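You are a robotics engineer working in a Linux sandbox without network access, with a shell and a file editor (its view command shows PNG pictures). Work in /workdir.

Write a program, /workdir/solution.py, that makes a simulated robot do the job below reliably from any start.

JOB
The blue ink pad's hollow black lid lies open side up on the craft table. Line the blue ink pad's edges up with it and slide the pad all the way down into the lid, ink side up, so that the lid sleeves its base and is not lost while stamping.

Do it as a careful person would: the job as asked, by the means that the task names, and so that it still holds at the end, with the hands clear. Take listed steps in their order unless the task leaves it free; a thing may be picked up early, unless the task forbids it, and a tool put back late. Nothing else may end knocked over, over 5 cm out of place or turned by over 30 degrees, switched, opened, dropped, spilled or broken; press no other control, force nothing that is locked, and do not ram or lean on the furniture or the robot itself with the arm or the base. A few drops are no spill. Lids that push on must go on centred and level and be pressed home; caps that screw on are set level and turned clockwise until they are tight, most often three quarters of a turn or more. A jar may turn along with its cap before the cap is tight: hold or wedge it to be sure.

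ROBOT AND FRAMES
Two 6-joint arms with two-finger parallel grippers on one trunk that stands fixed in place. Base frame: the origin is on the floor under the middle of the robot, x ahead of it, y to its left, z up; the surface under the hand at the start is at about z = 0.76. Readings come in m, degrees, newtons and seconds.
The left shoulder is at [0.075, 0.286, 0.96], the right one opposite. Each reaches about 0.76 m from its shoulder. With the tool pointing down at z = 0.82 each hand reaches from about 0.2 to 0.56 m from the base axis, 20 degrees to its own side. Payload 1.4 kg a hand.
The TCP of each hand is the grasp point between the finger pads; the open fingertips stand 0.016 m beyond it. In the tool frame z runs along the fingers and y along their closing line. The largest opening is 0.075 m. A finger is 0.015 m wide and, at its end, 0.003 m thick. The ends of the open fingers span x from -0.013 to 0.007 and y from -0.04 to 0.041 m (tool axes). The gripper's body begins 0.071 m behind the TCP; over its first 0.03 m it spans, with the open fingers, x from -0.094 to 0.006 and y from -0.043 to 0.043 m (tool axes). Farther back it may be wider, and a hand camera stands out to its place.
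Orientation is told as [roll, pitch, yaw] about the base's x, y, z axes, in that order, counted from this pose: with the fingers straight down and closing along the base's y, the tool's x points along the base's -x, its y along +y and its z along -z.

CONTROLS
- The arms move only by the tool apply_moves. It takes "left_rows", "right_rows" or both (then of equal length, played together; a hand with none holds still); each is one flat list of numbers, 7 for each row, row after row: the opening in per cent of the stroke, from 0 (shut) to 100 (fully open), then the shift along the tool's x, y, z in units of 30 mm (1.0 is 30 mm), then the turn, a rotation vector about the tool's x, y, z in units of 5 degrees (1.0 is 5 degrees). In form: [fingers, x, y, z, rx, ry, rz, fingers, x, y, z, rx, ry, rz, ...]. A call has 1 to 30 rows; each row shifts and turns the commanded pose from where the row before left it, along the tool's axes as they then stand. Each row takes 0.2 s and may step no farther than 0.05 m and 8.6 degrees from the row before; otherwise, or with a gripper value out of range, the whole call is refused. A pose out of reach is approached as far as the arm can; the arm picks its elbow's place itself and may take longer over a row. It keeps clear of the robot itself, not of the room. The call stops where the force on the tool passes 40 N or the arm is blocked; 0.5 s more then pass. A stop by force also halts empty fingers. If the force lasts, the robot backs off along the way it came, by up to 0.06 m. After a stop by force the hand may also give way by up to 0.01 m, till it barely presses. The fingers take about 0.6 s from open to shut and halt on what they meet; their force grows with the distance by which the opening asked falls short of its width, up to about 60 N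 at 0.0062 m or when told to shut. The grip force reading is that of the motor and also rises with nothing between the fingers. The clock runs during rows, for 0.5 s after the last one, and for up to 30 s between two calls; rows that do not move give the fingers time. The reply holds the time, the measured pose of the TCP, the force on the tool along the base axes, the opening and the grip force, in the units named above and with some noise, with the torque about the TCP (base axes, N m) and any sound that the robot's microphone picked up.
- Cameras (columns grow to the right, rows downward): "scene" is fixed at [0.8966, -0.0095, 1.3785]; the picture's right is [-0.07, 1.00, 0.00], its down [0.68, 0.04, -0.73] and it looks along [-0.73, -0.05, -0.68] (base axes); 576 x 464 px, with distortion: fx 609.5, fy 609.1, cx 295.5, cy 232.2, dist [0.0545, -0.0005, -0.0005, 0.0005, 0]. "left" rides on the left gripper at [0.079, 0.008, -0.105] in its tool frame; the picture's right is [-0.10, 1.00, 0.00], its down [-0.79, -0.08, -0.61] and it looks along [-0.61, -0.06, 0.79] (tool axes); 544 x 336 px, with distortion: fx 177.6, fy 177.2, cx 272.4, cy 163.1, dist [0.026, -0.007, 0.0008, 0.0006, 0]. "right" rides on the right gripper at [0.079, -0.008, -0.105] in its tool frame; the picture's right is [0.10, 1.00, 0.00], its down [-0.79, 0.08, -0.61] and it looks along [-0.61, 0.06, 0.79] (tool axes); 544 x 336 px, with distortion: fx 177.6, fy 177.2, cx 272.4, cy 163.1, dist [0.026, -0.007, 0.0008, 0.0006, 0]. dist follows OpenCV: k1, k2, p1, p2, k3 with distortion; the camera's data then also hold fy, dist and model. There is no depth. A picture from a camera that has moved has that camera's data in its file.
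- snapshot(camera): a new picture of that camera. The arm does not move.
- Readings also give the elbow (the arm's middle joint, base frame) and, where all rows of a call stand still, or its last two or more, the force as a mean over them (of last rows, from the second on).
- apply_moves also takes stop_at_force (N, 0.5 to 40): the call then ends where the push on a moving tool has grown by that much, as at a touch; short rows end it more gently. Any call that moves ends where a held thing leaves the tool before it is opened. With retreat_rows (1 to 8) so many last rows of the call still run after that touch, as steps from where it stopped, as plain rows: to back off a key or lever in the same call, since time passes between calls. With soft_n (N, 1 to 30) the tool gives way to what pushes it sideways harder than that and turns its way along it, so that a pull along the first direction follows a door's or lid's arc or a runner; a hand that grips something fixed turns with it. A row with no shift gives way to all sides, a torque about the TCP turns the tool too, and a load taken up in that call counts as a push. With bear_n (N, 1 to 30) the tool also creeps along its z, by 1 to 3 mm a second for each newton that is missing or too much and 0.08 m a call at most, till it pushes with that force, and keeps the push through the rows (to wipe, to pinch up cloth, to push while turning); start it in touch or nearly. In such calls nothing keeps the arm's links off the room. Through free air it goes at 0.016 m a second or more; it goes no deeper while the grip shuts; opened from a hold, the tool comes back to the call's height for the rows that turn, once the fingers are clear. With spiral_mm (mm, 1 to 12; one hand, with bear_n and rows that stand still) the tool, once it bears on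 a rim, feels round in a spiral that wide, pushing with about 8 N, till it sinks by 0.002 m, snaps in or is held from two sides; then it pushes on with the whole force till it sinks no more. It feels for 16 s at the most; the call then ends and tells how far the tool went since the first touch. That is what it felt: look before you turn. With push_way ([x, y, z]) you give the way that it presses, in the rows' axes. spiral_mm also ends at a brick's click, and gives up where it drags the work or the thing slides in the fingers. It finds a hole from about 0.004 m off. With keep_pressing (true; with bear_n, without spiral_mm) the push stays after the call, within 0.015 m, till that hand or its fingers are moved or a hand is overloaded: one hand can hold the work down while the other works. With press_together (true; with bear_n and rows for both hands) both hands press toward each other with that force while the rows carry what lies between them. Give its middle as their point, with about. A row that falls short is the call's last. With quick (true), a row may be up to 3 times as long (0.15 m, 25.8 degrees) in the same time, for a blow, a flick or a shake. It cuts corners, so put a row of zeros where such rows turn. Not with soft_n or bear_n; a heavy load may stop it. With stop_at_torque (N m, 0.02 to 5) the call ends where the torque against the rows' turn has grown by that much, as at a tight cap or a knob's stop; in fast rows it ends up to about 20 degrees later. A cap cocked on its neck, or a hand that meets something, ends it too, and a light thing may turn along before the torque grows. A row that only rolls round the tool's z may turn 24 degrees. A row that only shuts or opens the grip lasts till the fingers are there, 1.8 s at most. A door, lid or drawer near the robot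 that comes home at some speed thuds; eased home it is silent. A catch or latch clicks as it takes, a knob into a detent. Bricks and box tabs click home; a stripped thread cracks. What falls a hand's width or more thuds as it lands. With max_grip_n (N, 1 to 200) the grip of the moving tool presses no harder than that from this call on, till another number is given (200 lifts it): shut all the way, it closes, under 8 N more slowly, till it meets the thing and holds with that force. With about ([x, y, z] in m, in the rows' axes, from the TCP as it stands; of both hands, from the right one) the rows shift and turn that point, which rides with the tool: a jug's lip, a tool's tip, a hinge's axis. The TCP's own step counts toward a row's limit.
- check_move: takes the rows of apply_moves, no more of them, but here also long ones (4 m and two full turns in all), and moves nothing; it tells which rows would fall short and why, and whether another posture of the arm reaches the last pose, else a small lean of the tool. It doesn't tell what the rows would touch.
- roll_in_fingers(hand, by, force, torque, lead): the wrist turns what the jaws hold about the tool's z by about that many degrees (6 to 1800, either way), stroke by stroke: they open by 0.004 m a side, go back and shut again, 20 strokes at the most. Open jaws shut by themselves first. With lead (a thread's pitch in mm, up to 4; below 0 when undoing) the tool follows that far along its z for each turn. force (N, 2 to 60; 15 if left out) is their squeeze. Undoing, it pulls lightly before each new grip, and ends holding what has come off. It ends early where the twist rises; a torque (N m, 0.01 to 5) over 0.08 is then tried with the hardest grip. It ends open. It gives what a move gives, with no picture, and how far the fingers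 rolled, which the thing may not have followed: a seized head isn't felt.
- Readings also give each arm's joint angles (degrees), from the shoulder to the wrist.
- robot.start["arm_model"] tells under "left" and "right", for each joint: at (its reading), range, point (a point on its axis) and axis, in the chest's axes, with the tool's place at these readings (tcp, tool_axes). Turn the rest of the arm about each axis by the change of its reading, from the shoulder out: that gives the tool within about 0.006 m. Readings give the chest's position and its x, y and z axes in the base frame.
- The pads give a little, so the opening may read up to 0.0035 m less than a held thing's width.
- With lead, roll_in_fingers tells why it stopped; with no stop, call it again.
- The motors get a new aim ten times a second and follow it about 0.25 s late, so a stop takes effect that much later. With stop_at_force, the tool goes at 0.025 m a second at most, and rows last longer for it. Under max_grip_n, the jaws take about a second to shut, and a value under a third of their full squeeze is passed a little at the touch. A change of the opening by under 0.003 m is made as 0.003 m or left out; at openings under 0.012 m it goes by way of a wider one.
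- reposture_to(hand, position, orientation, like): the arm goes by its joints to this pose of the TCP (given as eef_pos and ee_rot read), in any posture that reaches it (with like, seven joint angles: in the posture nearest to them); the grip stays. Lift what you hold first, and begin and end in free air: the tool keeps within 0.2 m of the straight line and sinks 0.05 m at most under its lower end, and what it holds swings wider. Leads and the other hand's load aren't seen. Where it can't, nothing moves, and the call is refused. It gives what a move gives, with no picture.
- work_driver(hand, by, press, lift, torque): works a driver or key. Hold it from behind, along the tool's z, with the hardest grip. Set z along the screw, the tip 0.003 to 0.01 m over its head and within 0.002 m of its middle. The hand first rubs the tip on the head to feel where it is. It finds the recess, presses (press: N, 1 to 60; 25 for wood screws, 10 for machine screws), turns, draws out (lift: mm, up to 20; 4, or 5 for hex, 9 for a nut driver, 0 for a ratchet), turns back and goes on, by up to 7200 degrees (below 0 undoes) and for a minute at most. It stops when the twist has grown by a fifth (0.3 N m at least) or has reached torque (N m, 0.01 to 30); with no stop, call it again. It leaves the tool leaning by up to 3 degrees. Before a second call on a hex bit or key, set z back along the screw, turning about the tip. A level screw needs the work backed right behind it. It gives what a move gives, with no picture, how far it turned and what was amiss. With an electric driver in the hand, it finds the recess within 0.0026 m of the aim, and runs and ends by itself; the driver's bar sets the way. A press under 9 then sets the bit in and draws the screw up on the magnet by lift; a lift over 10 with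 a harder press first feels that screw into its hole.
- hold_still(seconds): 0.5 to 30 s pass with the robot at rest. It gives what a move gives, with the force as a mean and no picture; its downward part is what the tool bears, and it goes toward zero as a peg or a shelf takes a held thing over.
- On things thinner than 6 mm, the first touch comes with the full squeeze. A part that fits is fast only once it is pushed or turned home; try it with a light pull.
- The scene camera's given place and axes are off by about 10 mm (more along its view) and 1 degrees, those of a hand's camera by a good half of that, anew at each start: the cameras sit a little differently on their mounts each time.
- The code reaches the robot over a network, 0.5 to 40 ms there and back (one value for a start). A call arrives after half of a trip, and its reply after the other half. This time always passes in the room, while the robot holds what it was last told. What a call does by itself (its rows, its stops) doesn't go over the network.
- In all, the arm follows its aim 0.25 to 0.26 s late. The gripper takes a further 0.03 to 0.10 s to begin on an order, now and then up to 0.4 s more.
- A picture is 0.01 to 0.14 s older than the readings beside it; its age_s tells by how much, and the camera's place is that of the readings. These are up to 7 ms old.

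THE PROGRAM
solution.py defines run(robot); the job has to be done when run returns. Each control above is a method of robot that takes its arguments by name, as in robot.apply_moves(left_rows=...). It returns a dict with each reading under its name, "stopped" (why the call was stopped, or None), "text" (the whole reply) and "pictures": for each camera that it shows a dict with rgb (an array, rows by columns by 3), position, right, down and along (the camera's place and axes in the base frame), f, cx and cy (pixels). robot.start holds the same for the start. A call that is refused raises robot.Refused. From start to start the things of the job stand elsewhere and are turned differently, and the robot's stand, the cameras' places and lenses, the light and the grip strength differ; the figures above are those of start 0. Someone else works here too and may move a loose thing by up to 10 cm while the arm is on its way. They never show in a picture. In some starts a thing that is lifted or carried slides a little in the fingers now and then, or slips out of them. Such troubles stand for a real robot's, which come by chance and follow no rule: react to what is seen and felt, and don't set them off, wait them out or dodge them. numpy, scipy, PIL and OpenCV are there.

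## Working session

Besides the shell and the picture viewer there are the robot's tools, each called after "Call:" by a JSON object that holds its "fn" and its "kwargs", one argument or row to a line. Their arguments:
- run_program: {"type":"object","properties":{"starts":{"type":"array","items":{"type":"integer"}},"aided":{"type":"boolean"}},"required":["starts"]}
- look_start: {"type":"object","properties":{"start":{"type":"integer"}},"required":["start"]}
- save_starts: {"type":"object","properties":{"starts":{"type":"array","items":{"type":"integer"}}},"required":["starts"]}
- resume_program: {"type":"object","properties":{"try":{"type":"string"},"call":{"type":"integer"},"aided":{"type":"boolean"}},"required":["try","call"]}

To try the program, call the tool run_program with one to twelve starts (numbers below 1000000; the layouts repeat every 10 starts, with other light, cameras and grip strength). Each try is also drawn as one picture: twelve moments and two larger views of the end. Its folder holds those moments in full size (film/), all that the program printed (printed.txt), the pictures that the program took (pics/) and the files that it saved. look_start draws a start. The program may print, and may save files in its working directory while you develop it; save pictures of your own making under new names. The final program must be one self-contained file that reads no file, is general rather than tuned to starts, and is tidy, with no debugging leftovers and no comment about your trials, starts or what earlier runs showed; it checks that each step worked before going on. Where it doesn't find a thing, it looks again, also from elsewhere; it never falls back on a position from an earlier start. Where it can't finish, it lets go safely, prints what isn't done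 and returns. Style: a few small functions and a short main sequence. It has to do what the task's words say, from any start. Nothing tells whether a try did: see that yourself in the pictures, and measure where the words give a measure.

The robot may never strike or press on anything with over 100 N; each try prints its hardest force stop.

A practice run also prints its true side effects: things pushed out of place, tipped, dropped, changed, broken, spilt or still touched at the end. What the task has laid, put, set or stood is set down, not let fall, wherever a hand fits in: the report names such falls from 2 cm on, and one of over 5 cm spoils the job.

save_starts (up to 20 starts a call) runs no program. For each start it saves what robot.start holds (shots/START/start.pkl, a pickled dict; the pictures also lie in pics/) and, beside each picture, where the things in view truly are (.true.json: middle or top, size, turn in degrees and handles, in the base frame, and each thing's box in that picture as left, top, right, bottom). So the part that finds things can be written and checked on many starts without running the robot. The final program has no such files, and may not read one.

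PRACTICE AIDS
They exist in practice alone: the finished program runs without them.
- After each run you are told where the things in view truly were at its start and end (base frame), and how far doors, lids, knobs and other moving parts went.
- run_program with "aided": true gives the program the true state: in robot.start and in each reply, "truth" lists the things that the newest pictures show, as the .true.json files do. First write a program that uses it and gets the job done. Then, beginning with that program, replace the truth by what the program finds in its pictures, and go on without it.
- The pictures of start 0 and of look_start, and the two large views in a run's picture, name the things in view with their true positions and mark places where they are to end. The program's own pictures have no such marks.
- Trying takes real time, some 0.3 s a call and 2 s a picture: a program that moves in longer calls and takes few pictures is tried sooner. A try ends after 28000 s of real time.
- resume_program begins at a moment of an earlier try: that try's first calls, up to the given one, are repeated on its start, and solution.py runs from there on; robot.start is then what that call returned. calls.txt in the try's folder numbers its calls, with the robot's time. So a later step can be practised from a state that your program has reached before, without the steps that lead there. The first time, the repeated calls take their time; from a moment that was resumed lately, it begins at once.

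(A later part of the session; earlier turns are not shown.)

```bash
cd /workdir && sed -n 1,400p solution.py
```

```text
"""Seat the blue ink pad in its upturned lid.

The hand camera measures the fingers, the pad and the lid by their outlines.  The pad is
taken by the upper half of its base, dipped into the lid corner first, slid against the
lid's walls till the edges line up, and let down.  A last look tells whether it lies on the
lid's floor; if it does not, it is taken again or slid home with the fingertips.

Poses are 4x4 matrices in the frame of the arm's readings.  The frame of a thing has its
origin in the middle of its underside, x along its length and z up.
"""
from contextlib import suppress

import cv2
import numpy as np
from scipy.ndimage import map_coordinates
from scipy.spatial.transform import Rotation

inv, norm, rad = np.linalg.inv, np.linalg.norm, np.radians

TABLE = 0.76
BASE = np.array([[-0.053, -0.034, 0.0], [0.053, 0.034, 0.0105]])
FELT = np.array([[-0.050, -0.0308, 0.0105], [0.050, 0.0308, 0.0135]])
LID = np.array([[-0.0555, -0.0365, 0.0], [0.0555, 0.0365, 0.0104]])
RIM, WALL = LID[1, 2], 0.0014
STROKE, TIP = 0.075, 0.016
# A finger's outline as the hand camera sees it (tool axes, y from the finger's inner face).
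FINGER = np.array([[7.1, 14.0, -28.2], [6.9, 7.5, -12.0], [6.4, 2.8, 16.0],
                   [5.6, 0.3, 16.0], [-5.9, -0.1, 14.4], [-36.2, 1.2, -20.5]]) / 1000
FINGER_ROOT = np.array([[8, 32, -62], [-80, 32, -62], [-80, 0, -62]]) / 1000
PALM = np.array([[-0.094, -0.06, -0.1], [0.008, 0.06, -0.06]])
DOWN = np.diag([-1.0, 1.0, -1.0, 1.0])
HALF_TURN = np.diag([-1.0, -1.0, 1.0, 1.0])


class Trouble(Exception):
    """A step did not work out; the job goes on from a fresh look."""


# ---------------------------------------------------------------- geometry

def pose(shift=(0, 0, 0), turn=(0, 0, 0)):
    T = np.eye(4)
    T[:3, :3], T[:3, 3] = Rotation.from_rotvec(turn).as_matrix(), shift
    return T


def between(A, B):
    """Shift and turn (six numbers, in A's axes) that lead from pose A to pose B."""
    D = inv(A) @ B
    return np.r_[D[:3, 3], Rotation.from_matrix(D[:3, :3]).as_rotvec()]


def moved(T, d):
    return T @ pose(d[:3], d[3:])


def apply(T, points):
    return np.asarray(points) @ T[:3, :3].T + T[:3, 3]


def corners(box):
    return np.array([[x, y, z] for x in box[:, 0] for y in box[:, 1] for z in box[:, 2]])


def laid(T, other):
    """The same place and heading, flat on the table that the other thing lies on."""
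    D = inv(other) @ T
    return other @ pose([*D[:2, 3], 0], [0, 0, np.arctan2(D[1, 0], D[0, 0])])


def facing(T, like):
    """The same pose of the pad or the lid, with that end ahead which points the way `like` does."""
    return T if T[:3, 0] @ like[:3, 0] > 0 else T @ HALF_TURN


def spread(xy, z, tilt, yaw):
    """How far a pose may be off: millimetres across and up, degrees of tilt and yaw."""
    return np.r_[np.array([xy, xy, z]) / 1000, rad([tilt, tilt, yaw])]


# ---------------------------------------------------------------- seeing

class View:
    """A picture with its camera; `hidden` lists the point clouds that block the view."""

    def __init__(self, picture, mount=np.eye(4)):
        axes = np.array([picture["right"], picture["down"], picture["along"]]).T
        self.pose = pose(picture["position"], Rotation.from_matrix(axes).as_rotvec()) @ mount
        self.eye = self.pose[:3, 3]
        self.picture, self.hidden = picture, []
        light = (255 * (picture["rgb"] / 255.0) ** 1.6).astype(np.float32)
        self.bright = light[..., :2].mean(axis=2)
        cast = max(1, np.median(light[..., 2] / (self.bright + 1)))
        self.not_blue = cast * self.bright - light[..., 2]

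    def project(self, points):
        p = (points - self.eye) @ self.pose[:3, :3]
        x, y = (np.clip(p[..., k] / np.maximum(p[..., 2], 1e-3), -2, 2) for k in (0, 1))
        k1, k2, p1, p2, k3 = self.picture["dist"]
        r2 = np.minimum(x * x + y * y, 4)
        gain = 1 + r2 * (k1 + r2 * (k2 + r2 * k3))
        u = x * gain + 2 * p1 * x * y + p2 * (r2 + 2 * x * x)
        v = y * gain + 2 * p2 * x * y + p1 * (r2 + 2 * y * y)
        return np.stack([u * self.picture["f"] + self.picture["cx"],
                         v * self.picture["fy"] + self.picture["cy"]], axis=-1)

    def hide_pad(self, pad):
        self.hidden.append(apply(pad, np.vstack([corners(BASE), corners(FELT)])))

    def clear(self, pixels):
        """Which pixels lie in the picture and beside all that blocks the view."""
        free = ((pixels > 2) & (pixels < np.array(self.bright.shape[::-1]) - 3)).all(axis=-1)
        for cloud in self.hidden:
            hull = cv2.convexHull(self.project(cloud).astype(np.float32))[:, 0].astype(float)
            side = np.roll(hull, -1, axis=0) - hull
            out = np.c_[side[:, 1], -side[:, 0]] / (norm(side, axis=1)[:, None] + 1e-9)
            free &= (pixels @ out.T - (hull * out).sum(axis=1)).max(axis=-1) > 1.0
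        return free


def along_line(a, b, gap):
    """Points on the line from a to b, each with the line's direction."""
    n = max(2, int(norm(b - a) / gap))
    return np.c_[a + np.outer((np.arange(n) + 1) / (n + 1), b - a), np.tile((b - a) / norm(b - a), (n, 1))]


def outline(view, T, points):
    """Points round the silhouette of a convex thing, running clockwise in the picture."""
    ring = points[cv2.convexHull(view.project(apply(T, points)).astype(np.float32), returnPoints=False)[:, 0]]
    return np.vstack([along_line(a, b, 0.0015) for a, b in zip(ring, np.roll(ring, -1, axis=0))])


def lid_edges(view, T):
    return view.bright, outline(view, T, corners(LID))


def pad_edges(view, T):
    return view.not_blue, outline(view, T, corners(FELT)[1::2])


def finger_points(points, width):
    return [(points + [0, width / 2, 0]) * [1, side, 1] for side in (-1, 1)]


def finger_edges(view, T):
    first, second = finger_points(FINGER, STROKE)
    lines = [along_line(a, b, 0.0012) for f in (first, second[::-1]) for a, b in zip(f, f[1:])]
    return view.bright, np.vstack(lines)


def find_steps(image, pixels, out, reach):
    """Place and height of the steepest rise of the image near each pixel, going outward."""
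    way = np.arange(-reach - 2, reach + 2.1, 0.25)
    spots = pixels[:, None] + way[:, None] * out[:, None]
    profile = sum(map_coordinates(image, (spots + k * out[:, None, ::-1] * [1, -1]).T[::-1], order=1,
                                  mode="nearest").T for k in (-0.7, 0, 0.7)) / 3
    rise = (profile[:, 8:] - profile[:, :-8] + profile[:, 6:-2] - profile[:, 2:-6]) / 2
    best = rise[:, 4:-4].argmax(axis=1)
    near = np.take_along_axis(rise, best[:, None] + np.arange(9), axis=1)
    weight = np.maximum(near - 0.6 * near[:, 4:5], 0) + 1e-9
    offset = way[best + 8] + weight @ np.linspace(-1, 1, 9) / weight.sum(axis=1)
    return pixels + offset[:, None] * out, np.where((best > 0) & (best < 8 * reach), near[:, 4], 0)


def match_edges(view, T, edges, reach):
    """Model points, their outward normals, the edge found for each, and how many are in view."""
    image, line = edges(view, T)
    pixels = view.project(apply(T, line[:, :3]))
    ahead = view.project(apply(T, line[:, :3] + 1e-4 * line[:, 3:])) - pixels
    out = ahead[:, ::-1] * [1, -1] / (norm(ahead, axis=1)[:, None] + 1e-12)
    found, rise = find_steps(image, pixels, out, reach)
    shown = view.clear(pixels)
    faint = 0.35 if edges is pad_edges else 1  # the hand's shadow falls on the felt
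    good = shown & view.clear(found) & (rise > faint * max(4, 0.2 * np.percentile(rise, 90)))
    return line[good, :3], out[good], found[good], shown.sum()


def fit(view, edges, guess, doubt, reach=4):
    """The pose that lays the edges on the picture, how many points agree, and their share."""
    T = guess
    for r in [r for r in (20, 14, 10, 7, 5, 4, 3) if r <= reach] + [2, 2]:
        points, out, found, shown = match_edges(view, T, edges, r)

        def miss(T):
            return ((view.project(apply(T, points)) - found) * out).sum(axis=1)

        for _ in range(3):
            error = miss(T)
            J = np.stack([(miss(moved(T, 1e-5 * e)) - error) / 1e-5 for e in np.eye(6)], axis=1)
            scale = max(0.4, r / 4)
            weight = 0.4 / (scale ** 2 + error ** 2)
            H = J.T @ (J * weight[:, None]) + np.diag(doubt ** -2.0)
            T = moved(T, -np.linalg.solve(H, J.T @ (weight * error) + between(guess, T) / doubt ** 2))
    agree = int((abs(miss(T)) < 0.7).sum())
    return T, agree, agree / max(1, shown)


def top_view(view, image, height, cell):
    """The picture laid onto a level plane: its values, where they are valid, and their places."""
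    x, y = np.meshgrid(np.arange(0.15, 0.85, cell), np.arange(-0.5, 0.5, cell))
    places = np.stack([x, y, np.full_like(x, height)], axis=-1)
    pixels = view.project(places)
    flat = cv2.remap(image, pixels.astype(np.float32), None, cv2.INTER_LINEAR)
    steep = view.eye[2] - height > 0.35 * norm(places - view.eye, axis=-1)
    return flat, (view.clear(pixels) & steep).astype(np.float32), places


def rectangles(view, image, box, cell=0.003):
    """Level poses where the image is low inside the box and high on all its sides, best first."""
    flat, valid, places = top_view(view, image, TABLE + box[:, 2].mean() + 0.003, cell)
    x, y = np.meshgrid(*[np.arange(-28, 29) * cell] * 2)

    def mean(region):
        kernel = (region / region.sum()).astype(np.float32)
        seen = cv2.filter2D(valid, -1, kernel)
        return np.where(seen > 0.3, cv2.filter2D(flat * valid, -1, kernel) / np.maximum(seen, 0.3), np.nan)

    yaws, scores = rad(np.arange(0, 180, 7.5)), []
    for yaw in yaws:
        u, v = x * np.cos(yaw) + y * np.sin(yaw), y * np.cos(yaw) - x * np.sin(yaw)
        beyond = np.maximum(abs(u) - box[1, 0], abs(v) - box[1, 1])
        sides = [(s * w - half == beyond) for w, half in zip((u, v), box[1]) for s in (-1, 1)]
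        steps = [mean(side & (beyond > 0) & (beyond < 0.012)) - mean(side & (beyond < 0) & (beyond > -0.012))
                 for side in sides]
        scores.append(np.sort(np.nan_to_num(steps), axis=0).transpose(1, 2, 0) @ [0.4, 0.4, 0.1, 0.1])
    best, turn = np.max(scores, axis=0), np.argmax(scores, axis=0)
    peaks = np.argwhere((best == cv2.dilate(best, np.ones((15, 15)))) & (best > 0.5 * best.max()) & (best > 0.1))
    peaks = sorted(map(tuple, peaks), key=lambda p: -best[p])[:4]
    return [pose([*places[p][:2], TABLE], [0, 0, yaws[turn[p]]]) for p in peaks]


def track(view, edges, doubt, *guesses):
    """The pose of a thing that should lie near one of the guesses, or None."""
    fits = [fit(view, edges, guess, doubt, reach) for guess in guesses for reach in (4, 10, 20)]
    T, agree, share = max(fits, key=lambda result: result[1] * result[2])
    return T if agree > 40 and share > 0.6 else None


def search(view, edges):
    """The pose of the pad or the lid, wherever it is in the view, or None."""
    blue = np.clip(-view.not_blue / (view.bright + 8), 0, 1)
    inked = edges is pad_edges
    guesses = rectangles(view, -blue, FELT) if inked else rectangles(view, np.log(view.bright + 8) + 2 * blue, LID)
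    best, most = None, 90
    for guess in guesses:
        T, agree, share = fit(view, edges, guess, spread(20, 10, 2, 10), reach=14)
        face = view.project(apply(T, corners(FELT)[1::2] * [0.5, 0.5, 1]))
        colour = [view.picture["rgb"][int(v), int(u)] + 10.0 for u, v in face[view.clear(face)]]
        if agree * share ** 3 > most and colour:
            red, green, blue = np.median(colour, axis=0)
            if (blue > 1.4 * red) == inked and red < 1.4 * green:
                best, most = T, agree * share ** 3
    return best


# ---------------------------------------------------------------- moving

BEND = 38  # the least bend of the elbow, in degrees
LEAP = np.array([30, 20, 0, 20, 20, 20, 90])  # each joint's largest step in the search for a posture
SQUEEZE = 40  # the grip, in newtons
TOUCH = 6  # an upward force that is more than the joints' friction, in newtons


class Hand:
    """One arm with its gripper and its camera."""

    def __init__(self, robot, side):
        self.robot, self.side = robot, side
        self.model = {key: np.array(value, float) for key, value in robot.start["arm_model"][side].items()}
        self.chest = np.eye(4)
        self.chest[:3, :3], self.chest[:3, 3] = np.transpose(robot.start["chest axes"]), robot.start["chest position"]
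        self.shoulder = apply(self.chest, self.model["point"][0])
        self.home = pose([0.28, np.sign(self.shoulder[1]) * 0.40, 0.98]) @ DOWN
        self.opening, self.mount, self.mount_share, self.backdrop = 100, np.eye(4), 0, 0
        self.read(robot.start)

    def read(self, reply):
        turn = Rotation.from_euler("xyz", reply[self.side + "_ee_rot"], degrees=True).as_rotvec()
        self.tcp = pose(reply[self.side + "_eef_pos"], turn) @ DOWN
        self.joints = np.array(reply[self.side + "_joint angles"])
        self.width, self.force = reply[self.side + "_gripper_width"], reply[self.side + "_force"]

    def chain(self, joints):
        """The tool's pose at these joint angles, and its motion (in its axes) per degree of each."""
        T, axes, points = self.chest, [], []
        for axis, point, change in zip(self.model["axis"], self.model["point"], joints - self.model["at"]):
            axes.append(T[:3, :3] @ axis)
            points.append(apply(T, point))
            turn = pose(point, axis * rad(change))
            T = T @ turn @ pose(-point)
        T = T @ pose(self.model["tcp"], Rotation.from_matrix(self.model["tool_axes"].T).as_rotvec())
        return T, rad(np.hstack([np.cross(axes, T[:3, 3] - points) @ T[:3, :3], axes @ T[:3, :3]]).T)

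    def shoulder_turn(self, d):
        """How far the shoulder turns, forward and down, for a small shift and turn of the tool."""
        return np.linalg.lstsq(self.chain(self.joints)[1], d, rcond=1e-6)[0][1]

    def reaches(self, target):
        """Whether the arm gets there with its elbow still bent and no joint at its end."""
        joints = np.array([0.0, 50, 0, 70, 60, 90, 0])
        for _ in range(12):
            T, J = self.chain(joints)
            error = between(T, target)
            if norm(error) < 1e-3:
                low, high = self.model["range"].T
                inside = abs((joints - (low + high) / 2 + 180) % 360 - 180) <= np.maximum((high - low) / 2 - 4, 1e-3)
                return inside.all() and joints[3] > BEND
            change = np.linalg.lstsq(J, error, rcond=1e-6)[0]
            joints = joints + np.clip(change, -LEAP, LEAP)
        return False

    def play(self, rows, **options):
        try:
            reply = self.robot.apply_moves(**{self.side + "_rows": np.ravel(rows).tolist()}, **options)
        except self.robot.Refused as refusal:
            raise Trouble(f"a move was refused: {refusal}")
        self.read(reply)
        if reply["stopped"]:
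            raise Trouble(f"the {self.side} arm was stopped: {reply['stopped']}")

    def shift(self, d, step):
        count = int(np.ceil(max(norm(d[:3]) / step, norm(d[3:]) / (4 * step), 1)))
        d = d / count
        rows = [[self.opening, *(d[:3] @ pose(turn=k * d[3:])[:3, :3] / 0.03), *(d[3:] / rad(5))] for k in range(count)]
        for first in range(0, count, 30):
            self.play(rows[first:first + 30])

    def swing(self, d, most, step):
        """Shift the tool a little.  The shoulder sticks, so the wrist nods in its place, by up to `most` degrees."""
        nod = np.r_[0, 0, 0, self.chain(self.joints)[1][3:, 1]]
        self.shift(d - nod * np.clip(self.shoulder_turn(d) / self.shoulder_turn(nod), -most, most), step)

    def go(self, target, within=0.01, step=0.02):
        """Move straight to the pose, and make up for the joints' lag till the readings are that near."""
        self.shift(between(self.tcp, target), step)
        for _ in range(6):
            error = between(self.tcp, target)
            if norm(error[:3]) < within and norm(error[3:]) < rad(0.9) + 2 * within:
                return
            if self.force[2] > TOUCH and target[2, 3] < self.tcp[2, 3]:
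                raise Trouble(f"the {self.side} hand has come down on something")
            self.swing(error, 0.7, step)
        if norm(between(self.tcp, target)[:3]) > within + 0.01:
            raise Trouble(f"the {self.side} hand did not get to its place")

    def grip(self, opening):
        self.opening = opening
        self.play([[opening, 0, 0, 0, 0, 0, 0]] * 3, max_grip_n=SQUEEZE)

    def rise(self, height):
        """Lift the tool to this height over the table; where that would stretch the arm, draw it in once clear."""
        if self.tcp[2, 3] > TABLE + height - 0.01:
            return
        top = pose([0, 0, TABLE + height - self.tcp[2, 3]]) @ self.tcp
        if not self.reaches(top):
            if self.tcp[2, 3] < TABLE + 0.05:
                self.shift(between(self.tcp, pose([0, 0, 0.018]) @ self.tcp), 0.02)
            inward = (self.shoulder - top[:3, 3]) * [1, 1, 0]
            top = pose(0.04 * inward / norm(inward)) @ top
        self.go(top)

    def park(self):
        if norm(between(self.tcp, self.home)[:3]) > 0.03:
            self.rise(0.1)
            self.go(self.home, within=0.03, step=0.03)

    def look(self):
        view = View(self.robot.snapshot(camera=self.side)["pictures"][self.side], self.mount)
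        parts = finger_points(np.vstack([FINGER, FINGER_ROOT]), self.width) + [corners(PALM)]
        view.hidden = [apply(self.tcp, part) for part in parts]
        return view

    def calibrate(self):
        """Find out from the open fingers, against the brightest backdrop seen so far, how the camera sits."""
        view = View(self.robot.snapshot(camera=self.side)["pictures"][self.side])
        view.bright = self.backdrop = np.maximum(view.bright, self.backdrop)
        for reach in (20, 14, 7):
            fingers, _, share = fit(view, finger_edges, self.tcp, spread(5, 5, 0.6, 0.6), reach)
            if share > max(0.65, self.mount_share) and norm(between(self.tcp, fingers)[3:]) < rad(3):
                self.mount, self.mount_share = inv(view.pose) @ self.tcp @ inv(fingers) @ view.pose, share


# ---------------------------------------------------------------- planning

STAND_BACK = pose([0, 0, -0.06])  # from where the tool works to where it looks
HOLD = 0.005  # the fingertips' height over the pad's underside
ON_BASE, ON_FELT = 2 * BASE[1, 1] - 0.004, 2 * FELT[1, 1] - 0.004  # the least openings of fingers that hold it there
LEAN, PITCH = rad([6.5, 3.5])  # the tilt that brings one corner of the pad in first
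DIP = 0.005  # that corner's depth under the rim
INSET, TIGHT = np.array([0.004, 0.0035]), 0.001  # its gaps from the walls, open and shut
DRAG = 0.008  # how far the pad may draw the lid along
BEHIND = 0.008  # how far from the pad the fingertips come down to push it


def grasp(tilt, shift=0.0, height=HOLD):
    """The tool's pose in the frame of the pad, fingertips on the upper half of its base."""
    tips = pose([shift, 0, height + 0.005 * abs(np.sin(tilt))])
    return tips @ DOWN @ pose(turn=[0, tilt, 0]) @ pose([0, 0, -TIP])
```

```bash
cd /workdir && sed -n 400,800p solution.py
```

```text
def stances(hand, pad, lid):
    """The tool's poses in the frame of the pad for looking and pushing, slanting ever more from the shoulder."""
    out = -apply(inv(pad), hand.shoulder)
    quarter = np.round(np.arctan2(out[1], out[0]) / rad(90)) * rad(90)
    level = pose(turn=between(pad, laid(pad, lid))[3:]) @ pose(turn=[0, 0, quarter])
    return [level @ grasp(-slant) for slant in rad([15, 25, 35, 45])]


def lookout(hand, pad, lid):
    """The least slanting stance from which the hand can look at the pad."""
    tools = stances(hand, pad, lid)
    return next((tool for tool in tools if hand.reaches(pad @ tool @ STAND_BACK)), tools[-1])


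def tipped(side, lean, gaps, height):
    """The pad's pose in the frame of the lid, its low corner `height` over the rim and `gaps` from the walls."""
    spot = (LID[1, :2] - WALL - gaps) * [-1, side]
    return pose([*spot, RIM + height], [-side * lean, -PITCH, 0]) @ pose(BASE[1] * [1, -side, 0])


def way_in(hand, lid, tool):
    """Which long edge goes in first, and how far the pad must lean for the hand to reach; or None."""
    side = np.sign(apply(inv(lid), hand.shoulder)[1])
    for lean in np.arange(LEAN, rad(40), rad(2)):
        if hand.reaches(lid @ tipped(side, lean, INSET, 0.009) @ tool):
            return side, lean
    return None


def beside(lid, points):
    """Whether all the points are beside or above the lid."""
    points = apply(inv(lid), points)
    return not ((abs(points[:, :2]) < LID[1, :2]).all(axis=1) & (points[:, 2] < RIM + 0.001)).any()


def finger_room(pad, lid):
    """Where along the pad, and how high, the open fingers can stand clear of the lid; or None."""
    x, y = np.meshgrid([-0.009, 0, 0.009], [-0.042, -0.038, -0.034, 0.034, 0.038, 0.042])
    for height in HOLD + np.array([0, 0.001, 0.002]):
        for shift in (0, 0.012, -0.012, 0.024, -0.024, 0.036, -0.036):
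            if beside(lid, apply(pad, np.c_[x.ravel() + shift, y.ravel(), np.full(x.size, height)])):
                return shift, height
    return None


def holds(hand, pad, lid):
    """The grasps with which this hand can do the job, each with its cost."""
    room = finger_room(pad, lid)
    for tilt in rad(np.arange(-30, 31, 10)) if room else ():
        tool = grasp(tilt, *room)
        way = hand.reaches(pose([0, 0, 0.04]) @ pad @ tool) and way_in(hand, facing(lid, pad), tool)
        if way:
            yield way[1] + 0.15 * abs(tilt), hand, pad, tool


def pushes(hand, pad, lid, wish, least, turn):
    """The pushes along the pad's axes that the hand can make: direction, length and the tool's pose on the pad.

    The fingertips stand off-centre by as much as takes out the pad's turn.
    """
    x, y = np.meshgrid([-0.009, 0, 0.009], [-0.009, 0, 0.009])
    tips = np.c_[x.ravel(), y.ravel(), np.full(x.size, HOLD)]
    for axis in np.array([[1, 0, 0], [-1, 0, 0], [0, 1, 0], [0, -1, 0]]):
        way = laid(pad, lid)[:3, :3] @ axis
        length = max(wish @ way, least)
        aside = np.cross([0, 0, 1], axis) * np.clip(turn * BASE[1, 1] ** 2 / length, -0.022, 0.022)
        behind = pose(aside - axis * (BASE[1] + 0.0075 + BEHIND))
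        for tool in stances(hand, pad, lid) if beside(lid, apply(pad @ behind, tips)) else ():
            if all(hand.reaches(pose(d) @ pad @ behind @ tool) for d in ([0, 0, 0.04], (BEHIND + length) * way)):
                yield way, length, behind @ tool
                break


def overlap(pad, lid):
    """Whether the pad covers a part of the lid or nearly touches it."""
    return all((abs(apply(inv(B), A[:3, 3])[:2]) < LID[1, :2] + abs((inv(B) @ A)[:2, :2]) @ LID[1, :2] + 0.01).all()
               for A, B in ((pad, lid), (lid, pad)))


def seated(pad, lid):
    """Whether the pad lies level on the lid's floor, between its walls."""
    under = apply(inv(lid) @ pad, corners(BASE)[::2])
    return (abs(under[:, :2]) < LID[1, :2] + 0.001).all() and under[:, 2].max() < RIM / 2


# ---------------------------------------------------------------- the job

class Job:
    """What is known of the pad and the lid, and the steps that bring them together."""

    def __init__(self, robot):
        self.robot = robot
        self.hands = [Hand(robot, side) for side in ("left", "right")]
        self.hand = self.pad = self.lid = None
        self.tool = self.held = None  # the tool's planned pose on the pad; the pad's pose in the fingers
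        self.spot = None  # where the pad last lay on the table
        self.side = 0  # which of its long edges is the low one

    def views(self):
        """Pictures of the table, from ever more places."""
        if self.hand:
            yield self.hand.look()
        for hand in self.hands:
            hand.park()
        yield View(self.robot.snapshot(camera="scene")["pictures"]["scene"])
        for x, y in ((0.40, 0.05), (0.33, 0.16), (0.46, 0.16)):
            for hand in self.hands:
                hand.go(pose([x, y * np.sign(hand.shoulder[1]), TABLE + 0.17]) @ DOWN)
                view = hand.look()
                hand.park()
                yield view

    def find(self):
        """Rough places of the pad and the lid; a lid that does not show lies under the pad."""
        pad = lid = None
        for view in self.views():
            pad = search(view, pad_edges) if pad is None else pad
            if pad is not None and self.lid is not None and overlap(pad, self.lid):
                lid = self.lid
            lid = search(view, lid_edges) if lid is None else lid
            if pad is not None and lid is not None:
                break
        if pad is None:
            raise Trouble("the pad is nowhere to be seen")
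        self.pad, self.lid = pad, pad if lid is None else lid

    def choose(self):
        """Settle on the hand and the grasp that suit the job best; whether there is one."""
        ways = [way for hand in self.hands for end in (self.pad, self.pad @ HALF_TURN) for way in holds(hand, end, self.lid)]
        if ways:
            _, self.hand, self.pad, self.tool = min(ways, key=lambda way: way[0] + rad(1) * (way[1] is not self.hand))
        else:
            self.hand = min(self.hands, key=lambda h: norm(h.shoulder - self.pad[:3, 3]) + 0.03 * (h is not self.hand))
            self.tool = lookout(self.hand, self.pad, self.lid)
        self.lid = facing(self.lid, self.pad)
        return bool(ways)

    def hover(self, place):
        for hand in self.hands:
            if hand is not self.hand or norm(between(hand.tcp, place)[3:]) > rad(120):
                hand.park()
        self.hand.go(place)

    def calibrate(self, place):
        """Look at the open fingers here, and round about if they do not stand out."""
        for x, y in ((0, 0), (-0.03, 0.08), (-0.03, -0.08), (-0.09, 0), (0, 0.04), (0, -0.04)):
            if self.hand.mount_share < 0.85 and self.hand.reaches(pose([x, y, 0]) @ place):
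                self.hover(pose([x, y, 0]) @ place)
                self.hand.calibrate()
        if not self.hand.mount_share:
            raise Trouble("the fingers cannot be made out")

    def inspect(self):
        """Measure the pad, and the lid if it is under it, from close above; whether the pad is seated."""
        place = self.pad @ self.tool @ STAND_BACK
        if not self.hand.mount_share:
            self.calibrate(place)
        self.hover(place)
        view = self.hand.look()
        pad = track(view, pad_edges, spread(20, 15, 5, 5), self.pad)
        if pad is None:
            raise Trouble("the pad is not where it was")
        self.pad, self.lid = pad, pad @ inv(self.pad) @ self.lid
        if not overlap(pad, self.lid):
            self.lid = laid(self.lid, pad)
            return False
        view.hide_pad(pad)
        lid = track(view, lid_edges, spread(15, 10, 4, 5), self.lid, laid(pad, self.lid), pad @ pose([0, 0, -WALL]))
        lid = search(view, lid_edges) if lid is None else lid
        if lid is None:
            return False
        self.lid = facing(lid, pad)
        return seated(pad, lid)

    def follow(self, doubt):
        pad = track(self.hand.look(), pad_edges, doubt, self.pad)
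        if pad is None:
            raise Trouble("the pad is not where it was")
        self.pad = pad

    def come_down(self, tool):
        """Lower the tool to this pose on the pad, measuring the pad anew on the way."""
        for height, within in ((0.035, 0.005), (0.02, 0.003), (0.011, 0.002), (0.004, 0.002), (0, 0.0013)):
            self.hand.go(self.pad @ pose([0, 0, height]) @ tool, within, step=0.006)
            self.follow(spread(3, 3, 0.7, 1))

    def take(self):
        """Grip the pad by its base and lift it just over the height of the rim."""
        hand = self.hand
        for _ in range(3):
            self.come_down(self.tool)
            if abs(between(self.pad @ self.tool, hand.tcp)[2]) < 0.0015:
                break
        if not overlap(self.pad, self.lid):
            self.spot, self.lid = self.pad, laid(self.lid, self.pad)
            self.lid[2, 3] = self.pad[2, 3]
        elif self.spot is None:
            self.spot = laid(self.pad, self.lid)
        hand.grip(0)
        if abs(hand.width - 2 * BASE[1, 1]) > 0.003 or abs(between(self.pad @ self.tool, hand.tcp)[2]) > 0.003:
            raise Trouble("the fingers did not close on the upper half of the pad's base")
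        self.held = inv(hand.tcp) @ self.pad
        hand.go(pose([0, 0, 0.022]) @ hand.tcp, 0.003, step=0.006)
        if hand.width < ON_BASE:
            raise Trouble("the pad slipped in the fingers")

    def corner(self):
        """The gaps between the pad's low corner and the lid's two walls there, and the corner's depth."""
        pad = inv(self.lid) @ self.pad
        corner = apply(pad, BASE[1] * [-1, self.side, 0])
        depth = RIM - corner[2]
        return LID[1, :2] - WALL - (corner[:2] + max(depth, 0) * pad[:2, 2]) * [-1, self.side], depth

    def watch(self, doubt):
        """Measure the pad in the hand and the lid anew; whether the lid is still about where it was."""
        view, tcp = self.hand.look(), self.hand.tcp
        pad = track(view, pad_edges, np.r_[0.003, 0.0007, 0.0015, rad([0.3, 2, 0.4])], tcp @ self.held)
        if pad is None or self.hand.width < ON_BASE:
            raise Trouble("the pad slipped in the fingers")
        self.pad, self.held = pad, inv(tcp) @ pad
        view.hide_pad(pad)
        gaps, depth = self.corner()
        drawn = [self.lid @ pose([*np.minimum(gaps, 0) * [1, -self.side], 0])] if depth > 0 else []
        near = track(view, lid_edges, doubt, self.lid, *drawn)
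        lid = search(view, lid_edges) if near is None else near
        if lid is None:
            raise Trouble("the lid is not to be seen")
        self.lid = facing(lid, self.lid)
        return near is not None

    def carry(self):
        """Bring the pad over the lid from the side, from where the lid can be seen."""
        for _ in range(3):
            for aside, height, doubt in ((0.085, 0.016, spread(15, 8, 0.8, 4)), (0.045, 0.012, spread(4, 2, 0.7, 1)),
                                         (0.018, 0.010, spread(2, 1, 0.4, 0.7)), (0, 0.008, spread(2, 1, 0.4, 0.7)),
                                         (0, 0.004, spread(2, 1, 0.4, 0.7))):
                way = way_in(self.hand, self.lid, inv(self.held))
                if way is None:
                    raise Trouble("the lid is out of reach with this grip")
                self.side = way[0]
                place = self.lid @ tipped(*way, INSET - [0, aside], height)
                self.hand.go(place @ inv(self.held), 0.004 if aside else 0.002, step=0.008)
                if not self.watch(doubt):
                    break
            else:
                return
        raise Trouble("the lid does not stay in its place")

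    def step(self, gaps, down=0.0):
        """Move the low corner to these gaps from the walls, with the pad's edges parallel to the lid's."""
        hand, lid = self.hand, self.lid
        corner = apply(inv(lid) @ self.pad, BASE[1] * [-1, self.side, 0])
        shift = np.r_[(self.corner()[0] - gaps) * [-1, self.side], -down]
        turn = between(laid(self.pad, lid), lid)[3:]
        move = lid @ pose(corner + shift, turn) @ pose(-corner) @ inv(lid)
        hand.swing(between(hand.tcp, move @ hand.tcp), 0 if down else 2, 0.003)
        if not self.watch(spread(2, 0.7, 0.25, 1)):
            raise Trouble("the lid got away from the pad")

    def line_up(self):
        """Dip the low corner into the lid, and slide it on till the pad's edges lie against the walls."""
        start = self.lid
        tips = apply(inv(self.lid) @ self.hand.tcp, np.vstack(finger_points(FINGER, self.hand.width)))
        room = tips[:, 2].min() - RIM + self.corner()[1]
        dip, lowered = np.clip(room - 0.002, 0.003, DIP), 0
        for _ in range(12):
            gaps, depth = self.corner()
            if depth < 0.002 and lowered < 0.018:
                down = (dip - depth) * (0.6 if lowered else 1)  # a joint that lags catches up by itself
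                lowered += down
                self.step(np.where(gaps < TIGHT, INSET, np.minimum(gaps, INSET)), down)
            elif depth < 0.001:
                raise Trouble("the pad's corner does not go into the lid")
            elif (gaps < TIGHT).all() or norm(between(start, self.lid)[:2]) > DRAG:
                return
            else:
                self.step(np.where(gaps < TIGHT, gaps, -0.0005))

    def push(self, way, length, tool):
        """Slide the pad that way with the shut fingertips, and stop early if it sinks."""
        hand = self.hand
        hand.grip(0)
        self.come_down(tool)
        start, target = self.pad, pose(BEHIND * way) @ self.pad @ tool
        for _ in range(4 + int(length / 0.010)):
            slid = (self.pad - start)[:3, 3]
            step = min(0.012, length - way @ slid)
            if step < 0.001 or slid[2] < -0.0025:
                break
            self.pad, target = pose(step * way) @ self.pad, pose(step * way) @ target
            hand.go(target, 0.003, step=0.006)
            self.follow(spread(6, 3, 3, 3))
        hand.go(pose([0, 0, 0.02] - BEHIND * way) @ hand.tcp, step=0.006)
        hand.go(self.pad @ lookout(hand, self.pad, self.lid) @ STAND_BACK)

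    def nudge(self):
        """Slide a pad that cannot be gripped: home if it lies on the lid, else past the lid toward the shoulder."""
        hand, pad, lid = self.hand, self.pad, self.lid
        offset, home, nearer = between(lid, pad), (lid - pad)[:3, 3], (hand.shoulder - pad[:3, 3]) * [1, 1, 0]
        on_top = (abs(offset[:2]) < LID[1, :2]).all()
        if on_top and abs(offset[5]) < rad(20):
            wish = home + 0.03 * (pad - lid)[:3, 2]
            ways = list(pushes(hand, pad, lid, wish, 0.003, offset[5]))
        elif overlap(pad, lid) or norm(nearer) > 0.45:
            wish = 0.04 * nearer / norm(nearer) - 0.1 * home
            ways = [(way, length, tool) for way, length, tool in pushes(hand, pad, lid, wish, 0.04, 0)
                    if on_top or way @ home < 0 or not overlap(pose(length * way) @ pad, lid)]
        else:
            raise Trouble("the lid is out of reach")
        if not ways:
            raise Trouble("there is no getting behind the pad")
        self.push(*max(ways, key=lambda choice: wish @ choice[0]))

    def set_down(self):
        """Put the pad back on the table, clear of the lid, if it is still held."""
        hand = self.hand
        if self.held is not None and hand.width > ON_FELT:
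            spot = facing(self.spot, self.pad)
            away = (spot - self.lid)[:3, 3] * [1, 1, 0] - [0.01, 0, 0]
            while overlap(spot, self.lid):
                spot = pose(0.005 * away / norm(away)) @ spot
            for place in (pose([0, 0, 0.02]) @ hand.tcp, *(spot @ pose([0, 0, z]) @ inv(self.held) for z in (0.024, 0.004))):
                hand.go(place, 0.004, step=0.008)

    def let_go(self):
        """Open the fingers and lift them clear; empty ones are lifted first."""
        self.held = None
        if self.hand.width < ON_FELT:
            with suppress(Trouble):
                self.hand.rise(0.06)
        self.hand.grip(100)
        self.hand.rise(0.08)

    def back_off(self):
        """Get the hand free and clear, whatever else goes wrong."""
        for step in (self.set_down, self.let_go) if self.hand else ():
            with suppress(Trouble):
                step()

    def attempt(self):
        """Look, and do what is left to do; whether the pad was found seated."""
        self.find()
        self.choose()
        if self.inspect():
            return True
        grippable = self.choose()
        if self.inspect():
            return True
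        if grippable:
            self.take()
            self.carry()
            self.line_up()
        else:
            self.nudge()
        self.let_go()
        return False


def run(robot):
    job, done = Job(robot), False
    for _ in range(20):
        try:
            done = job.attempt()
        except Trouble as trouble:
            print(f"Starting over: {trouble}.")
            job.back_off()
        if done:
            break
    for hand in job.hands:
        with suppress(Trouble):
            hand.park()
    print("The pad is seated in its lid." if done else "Not done: the pad is not seated in its lid.")
```

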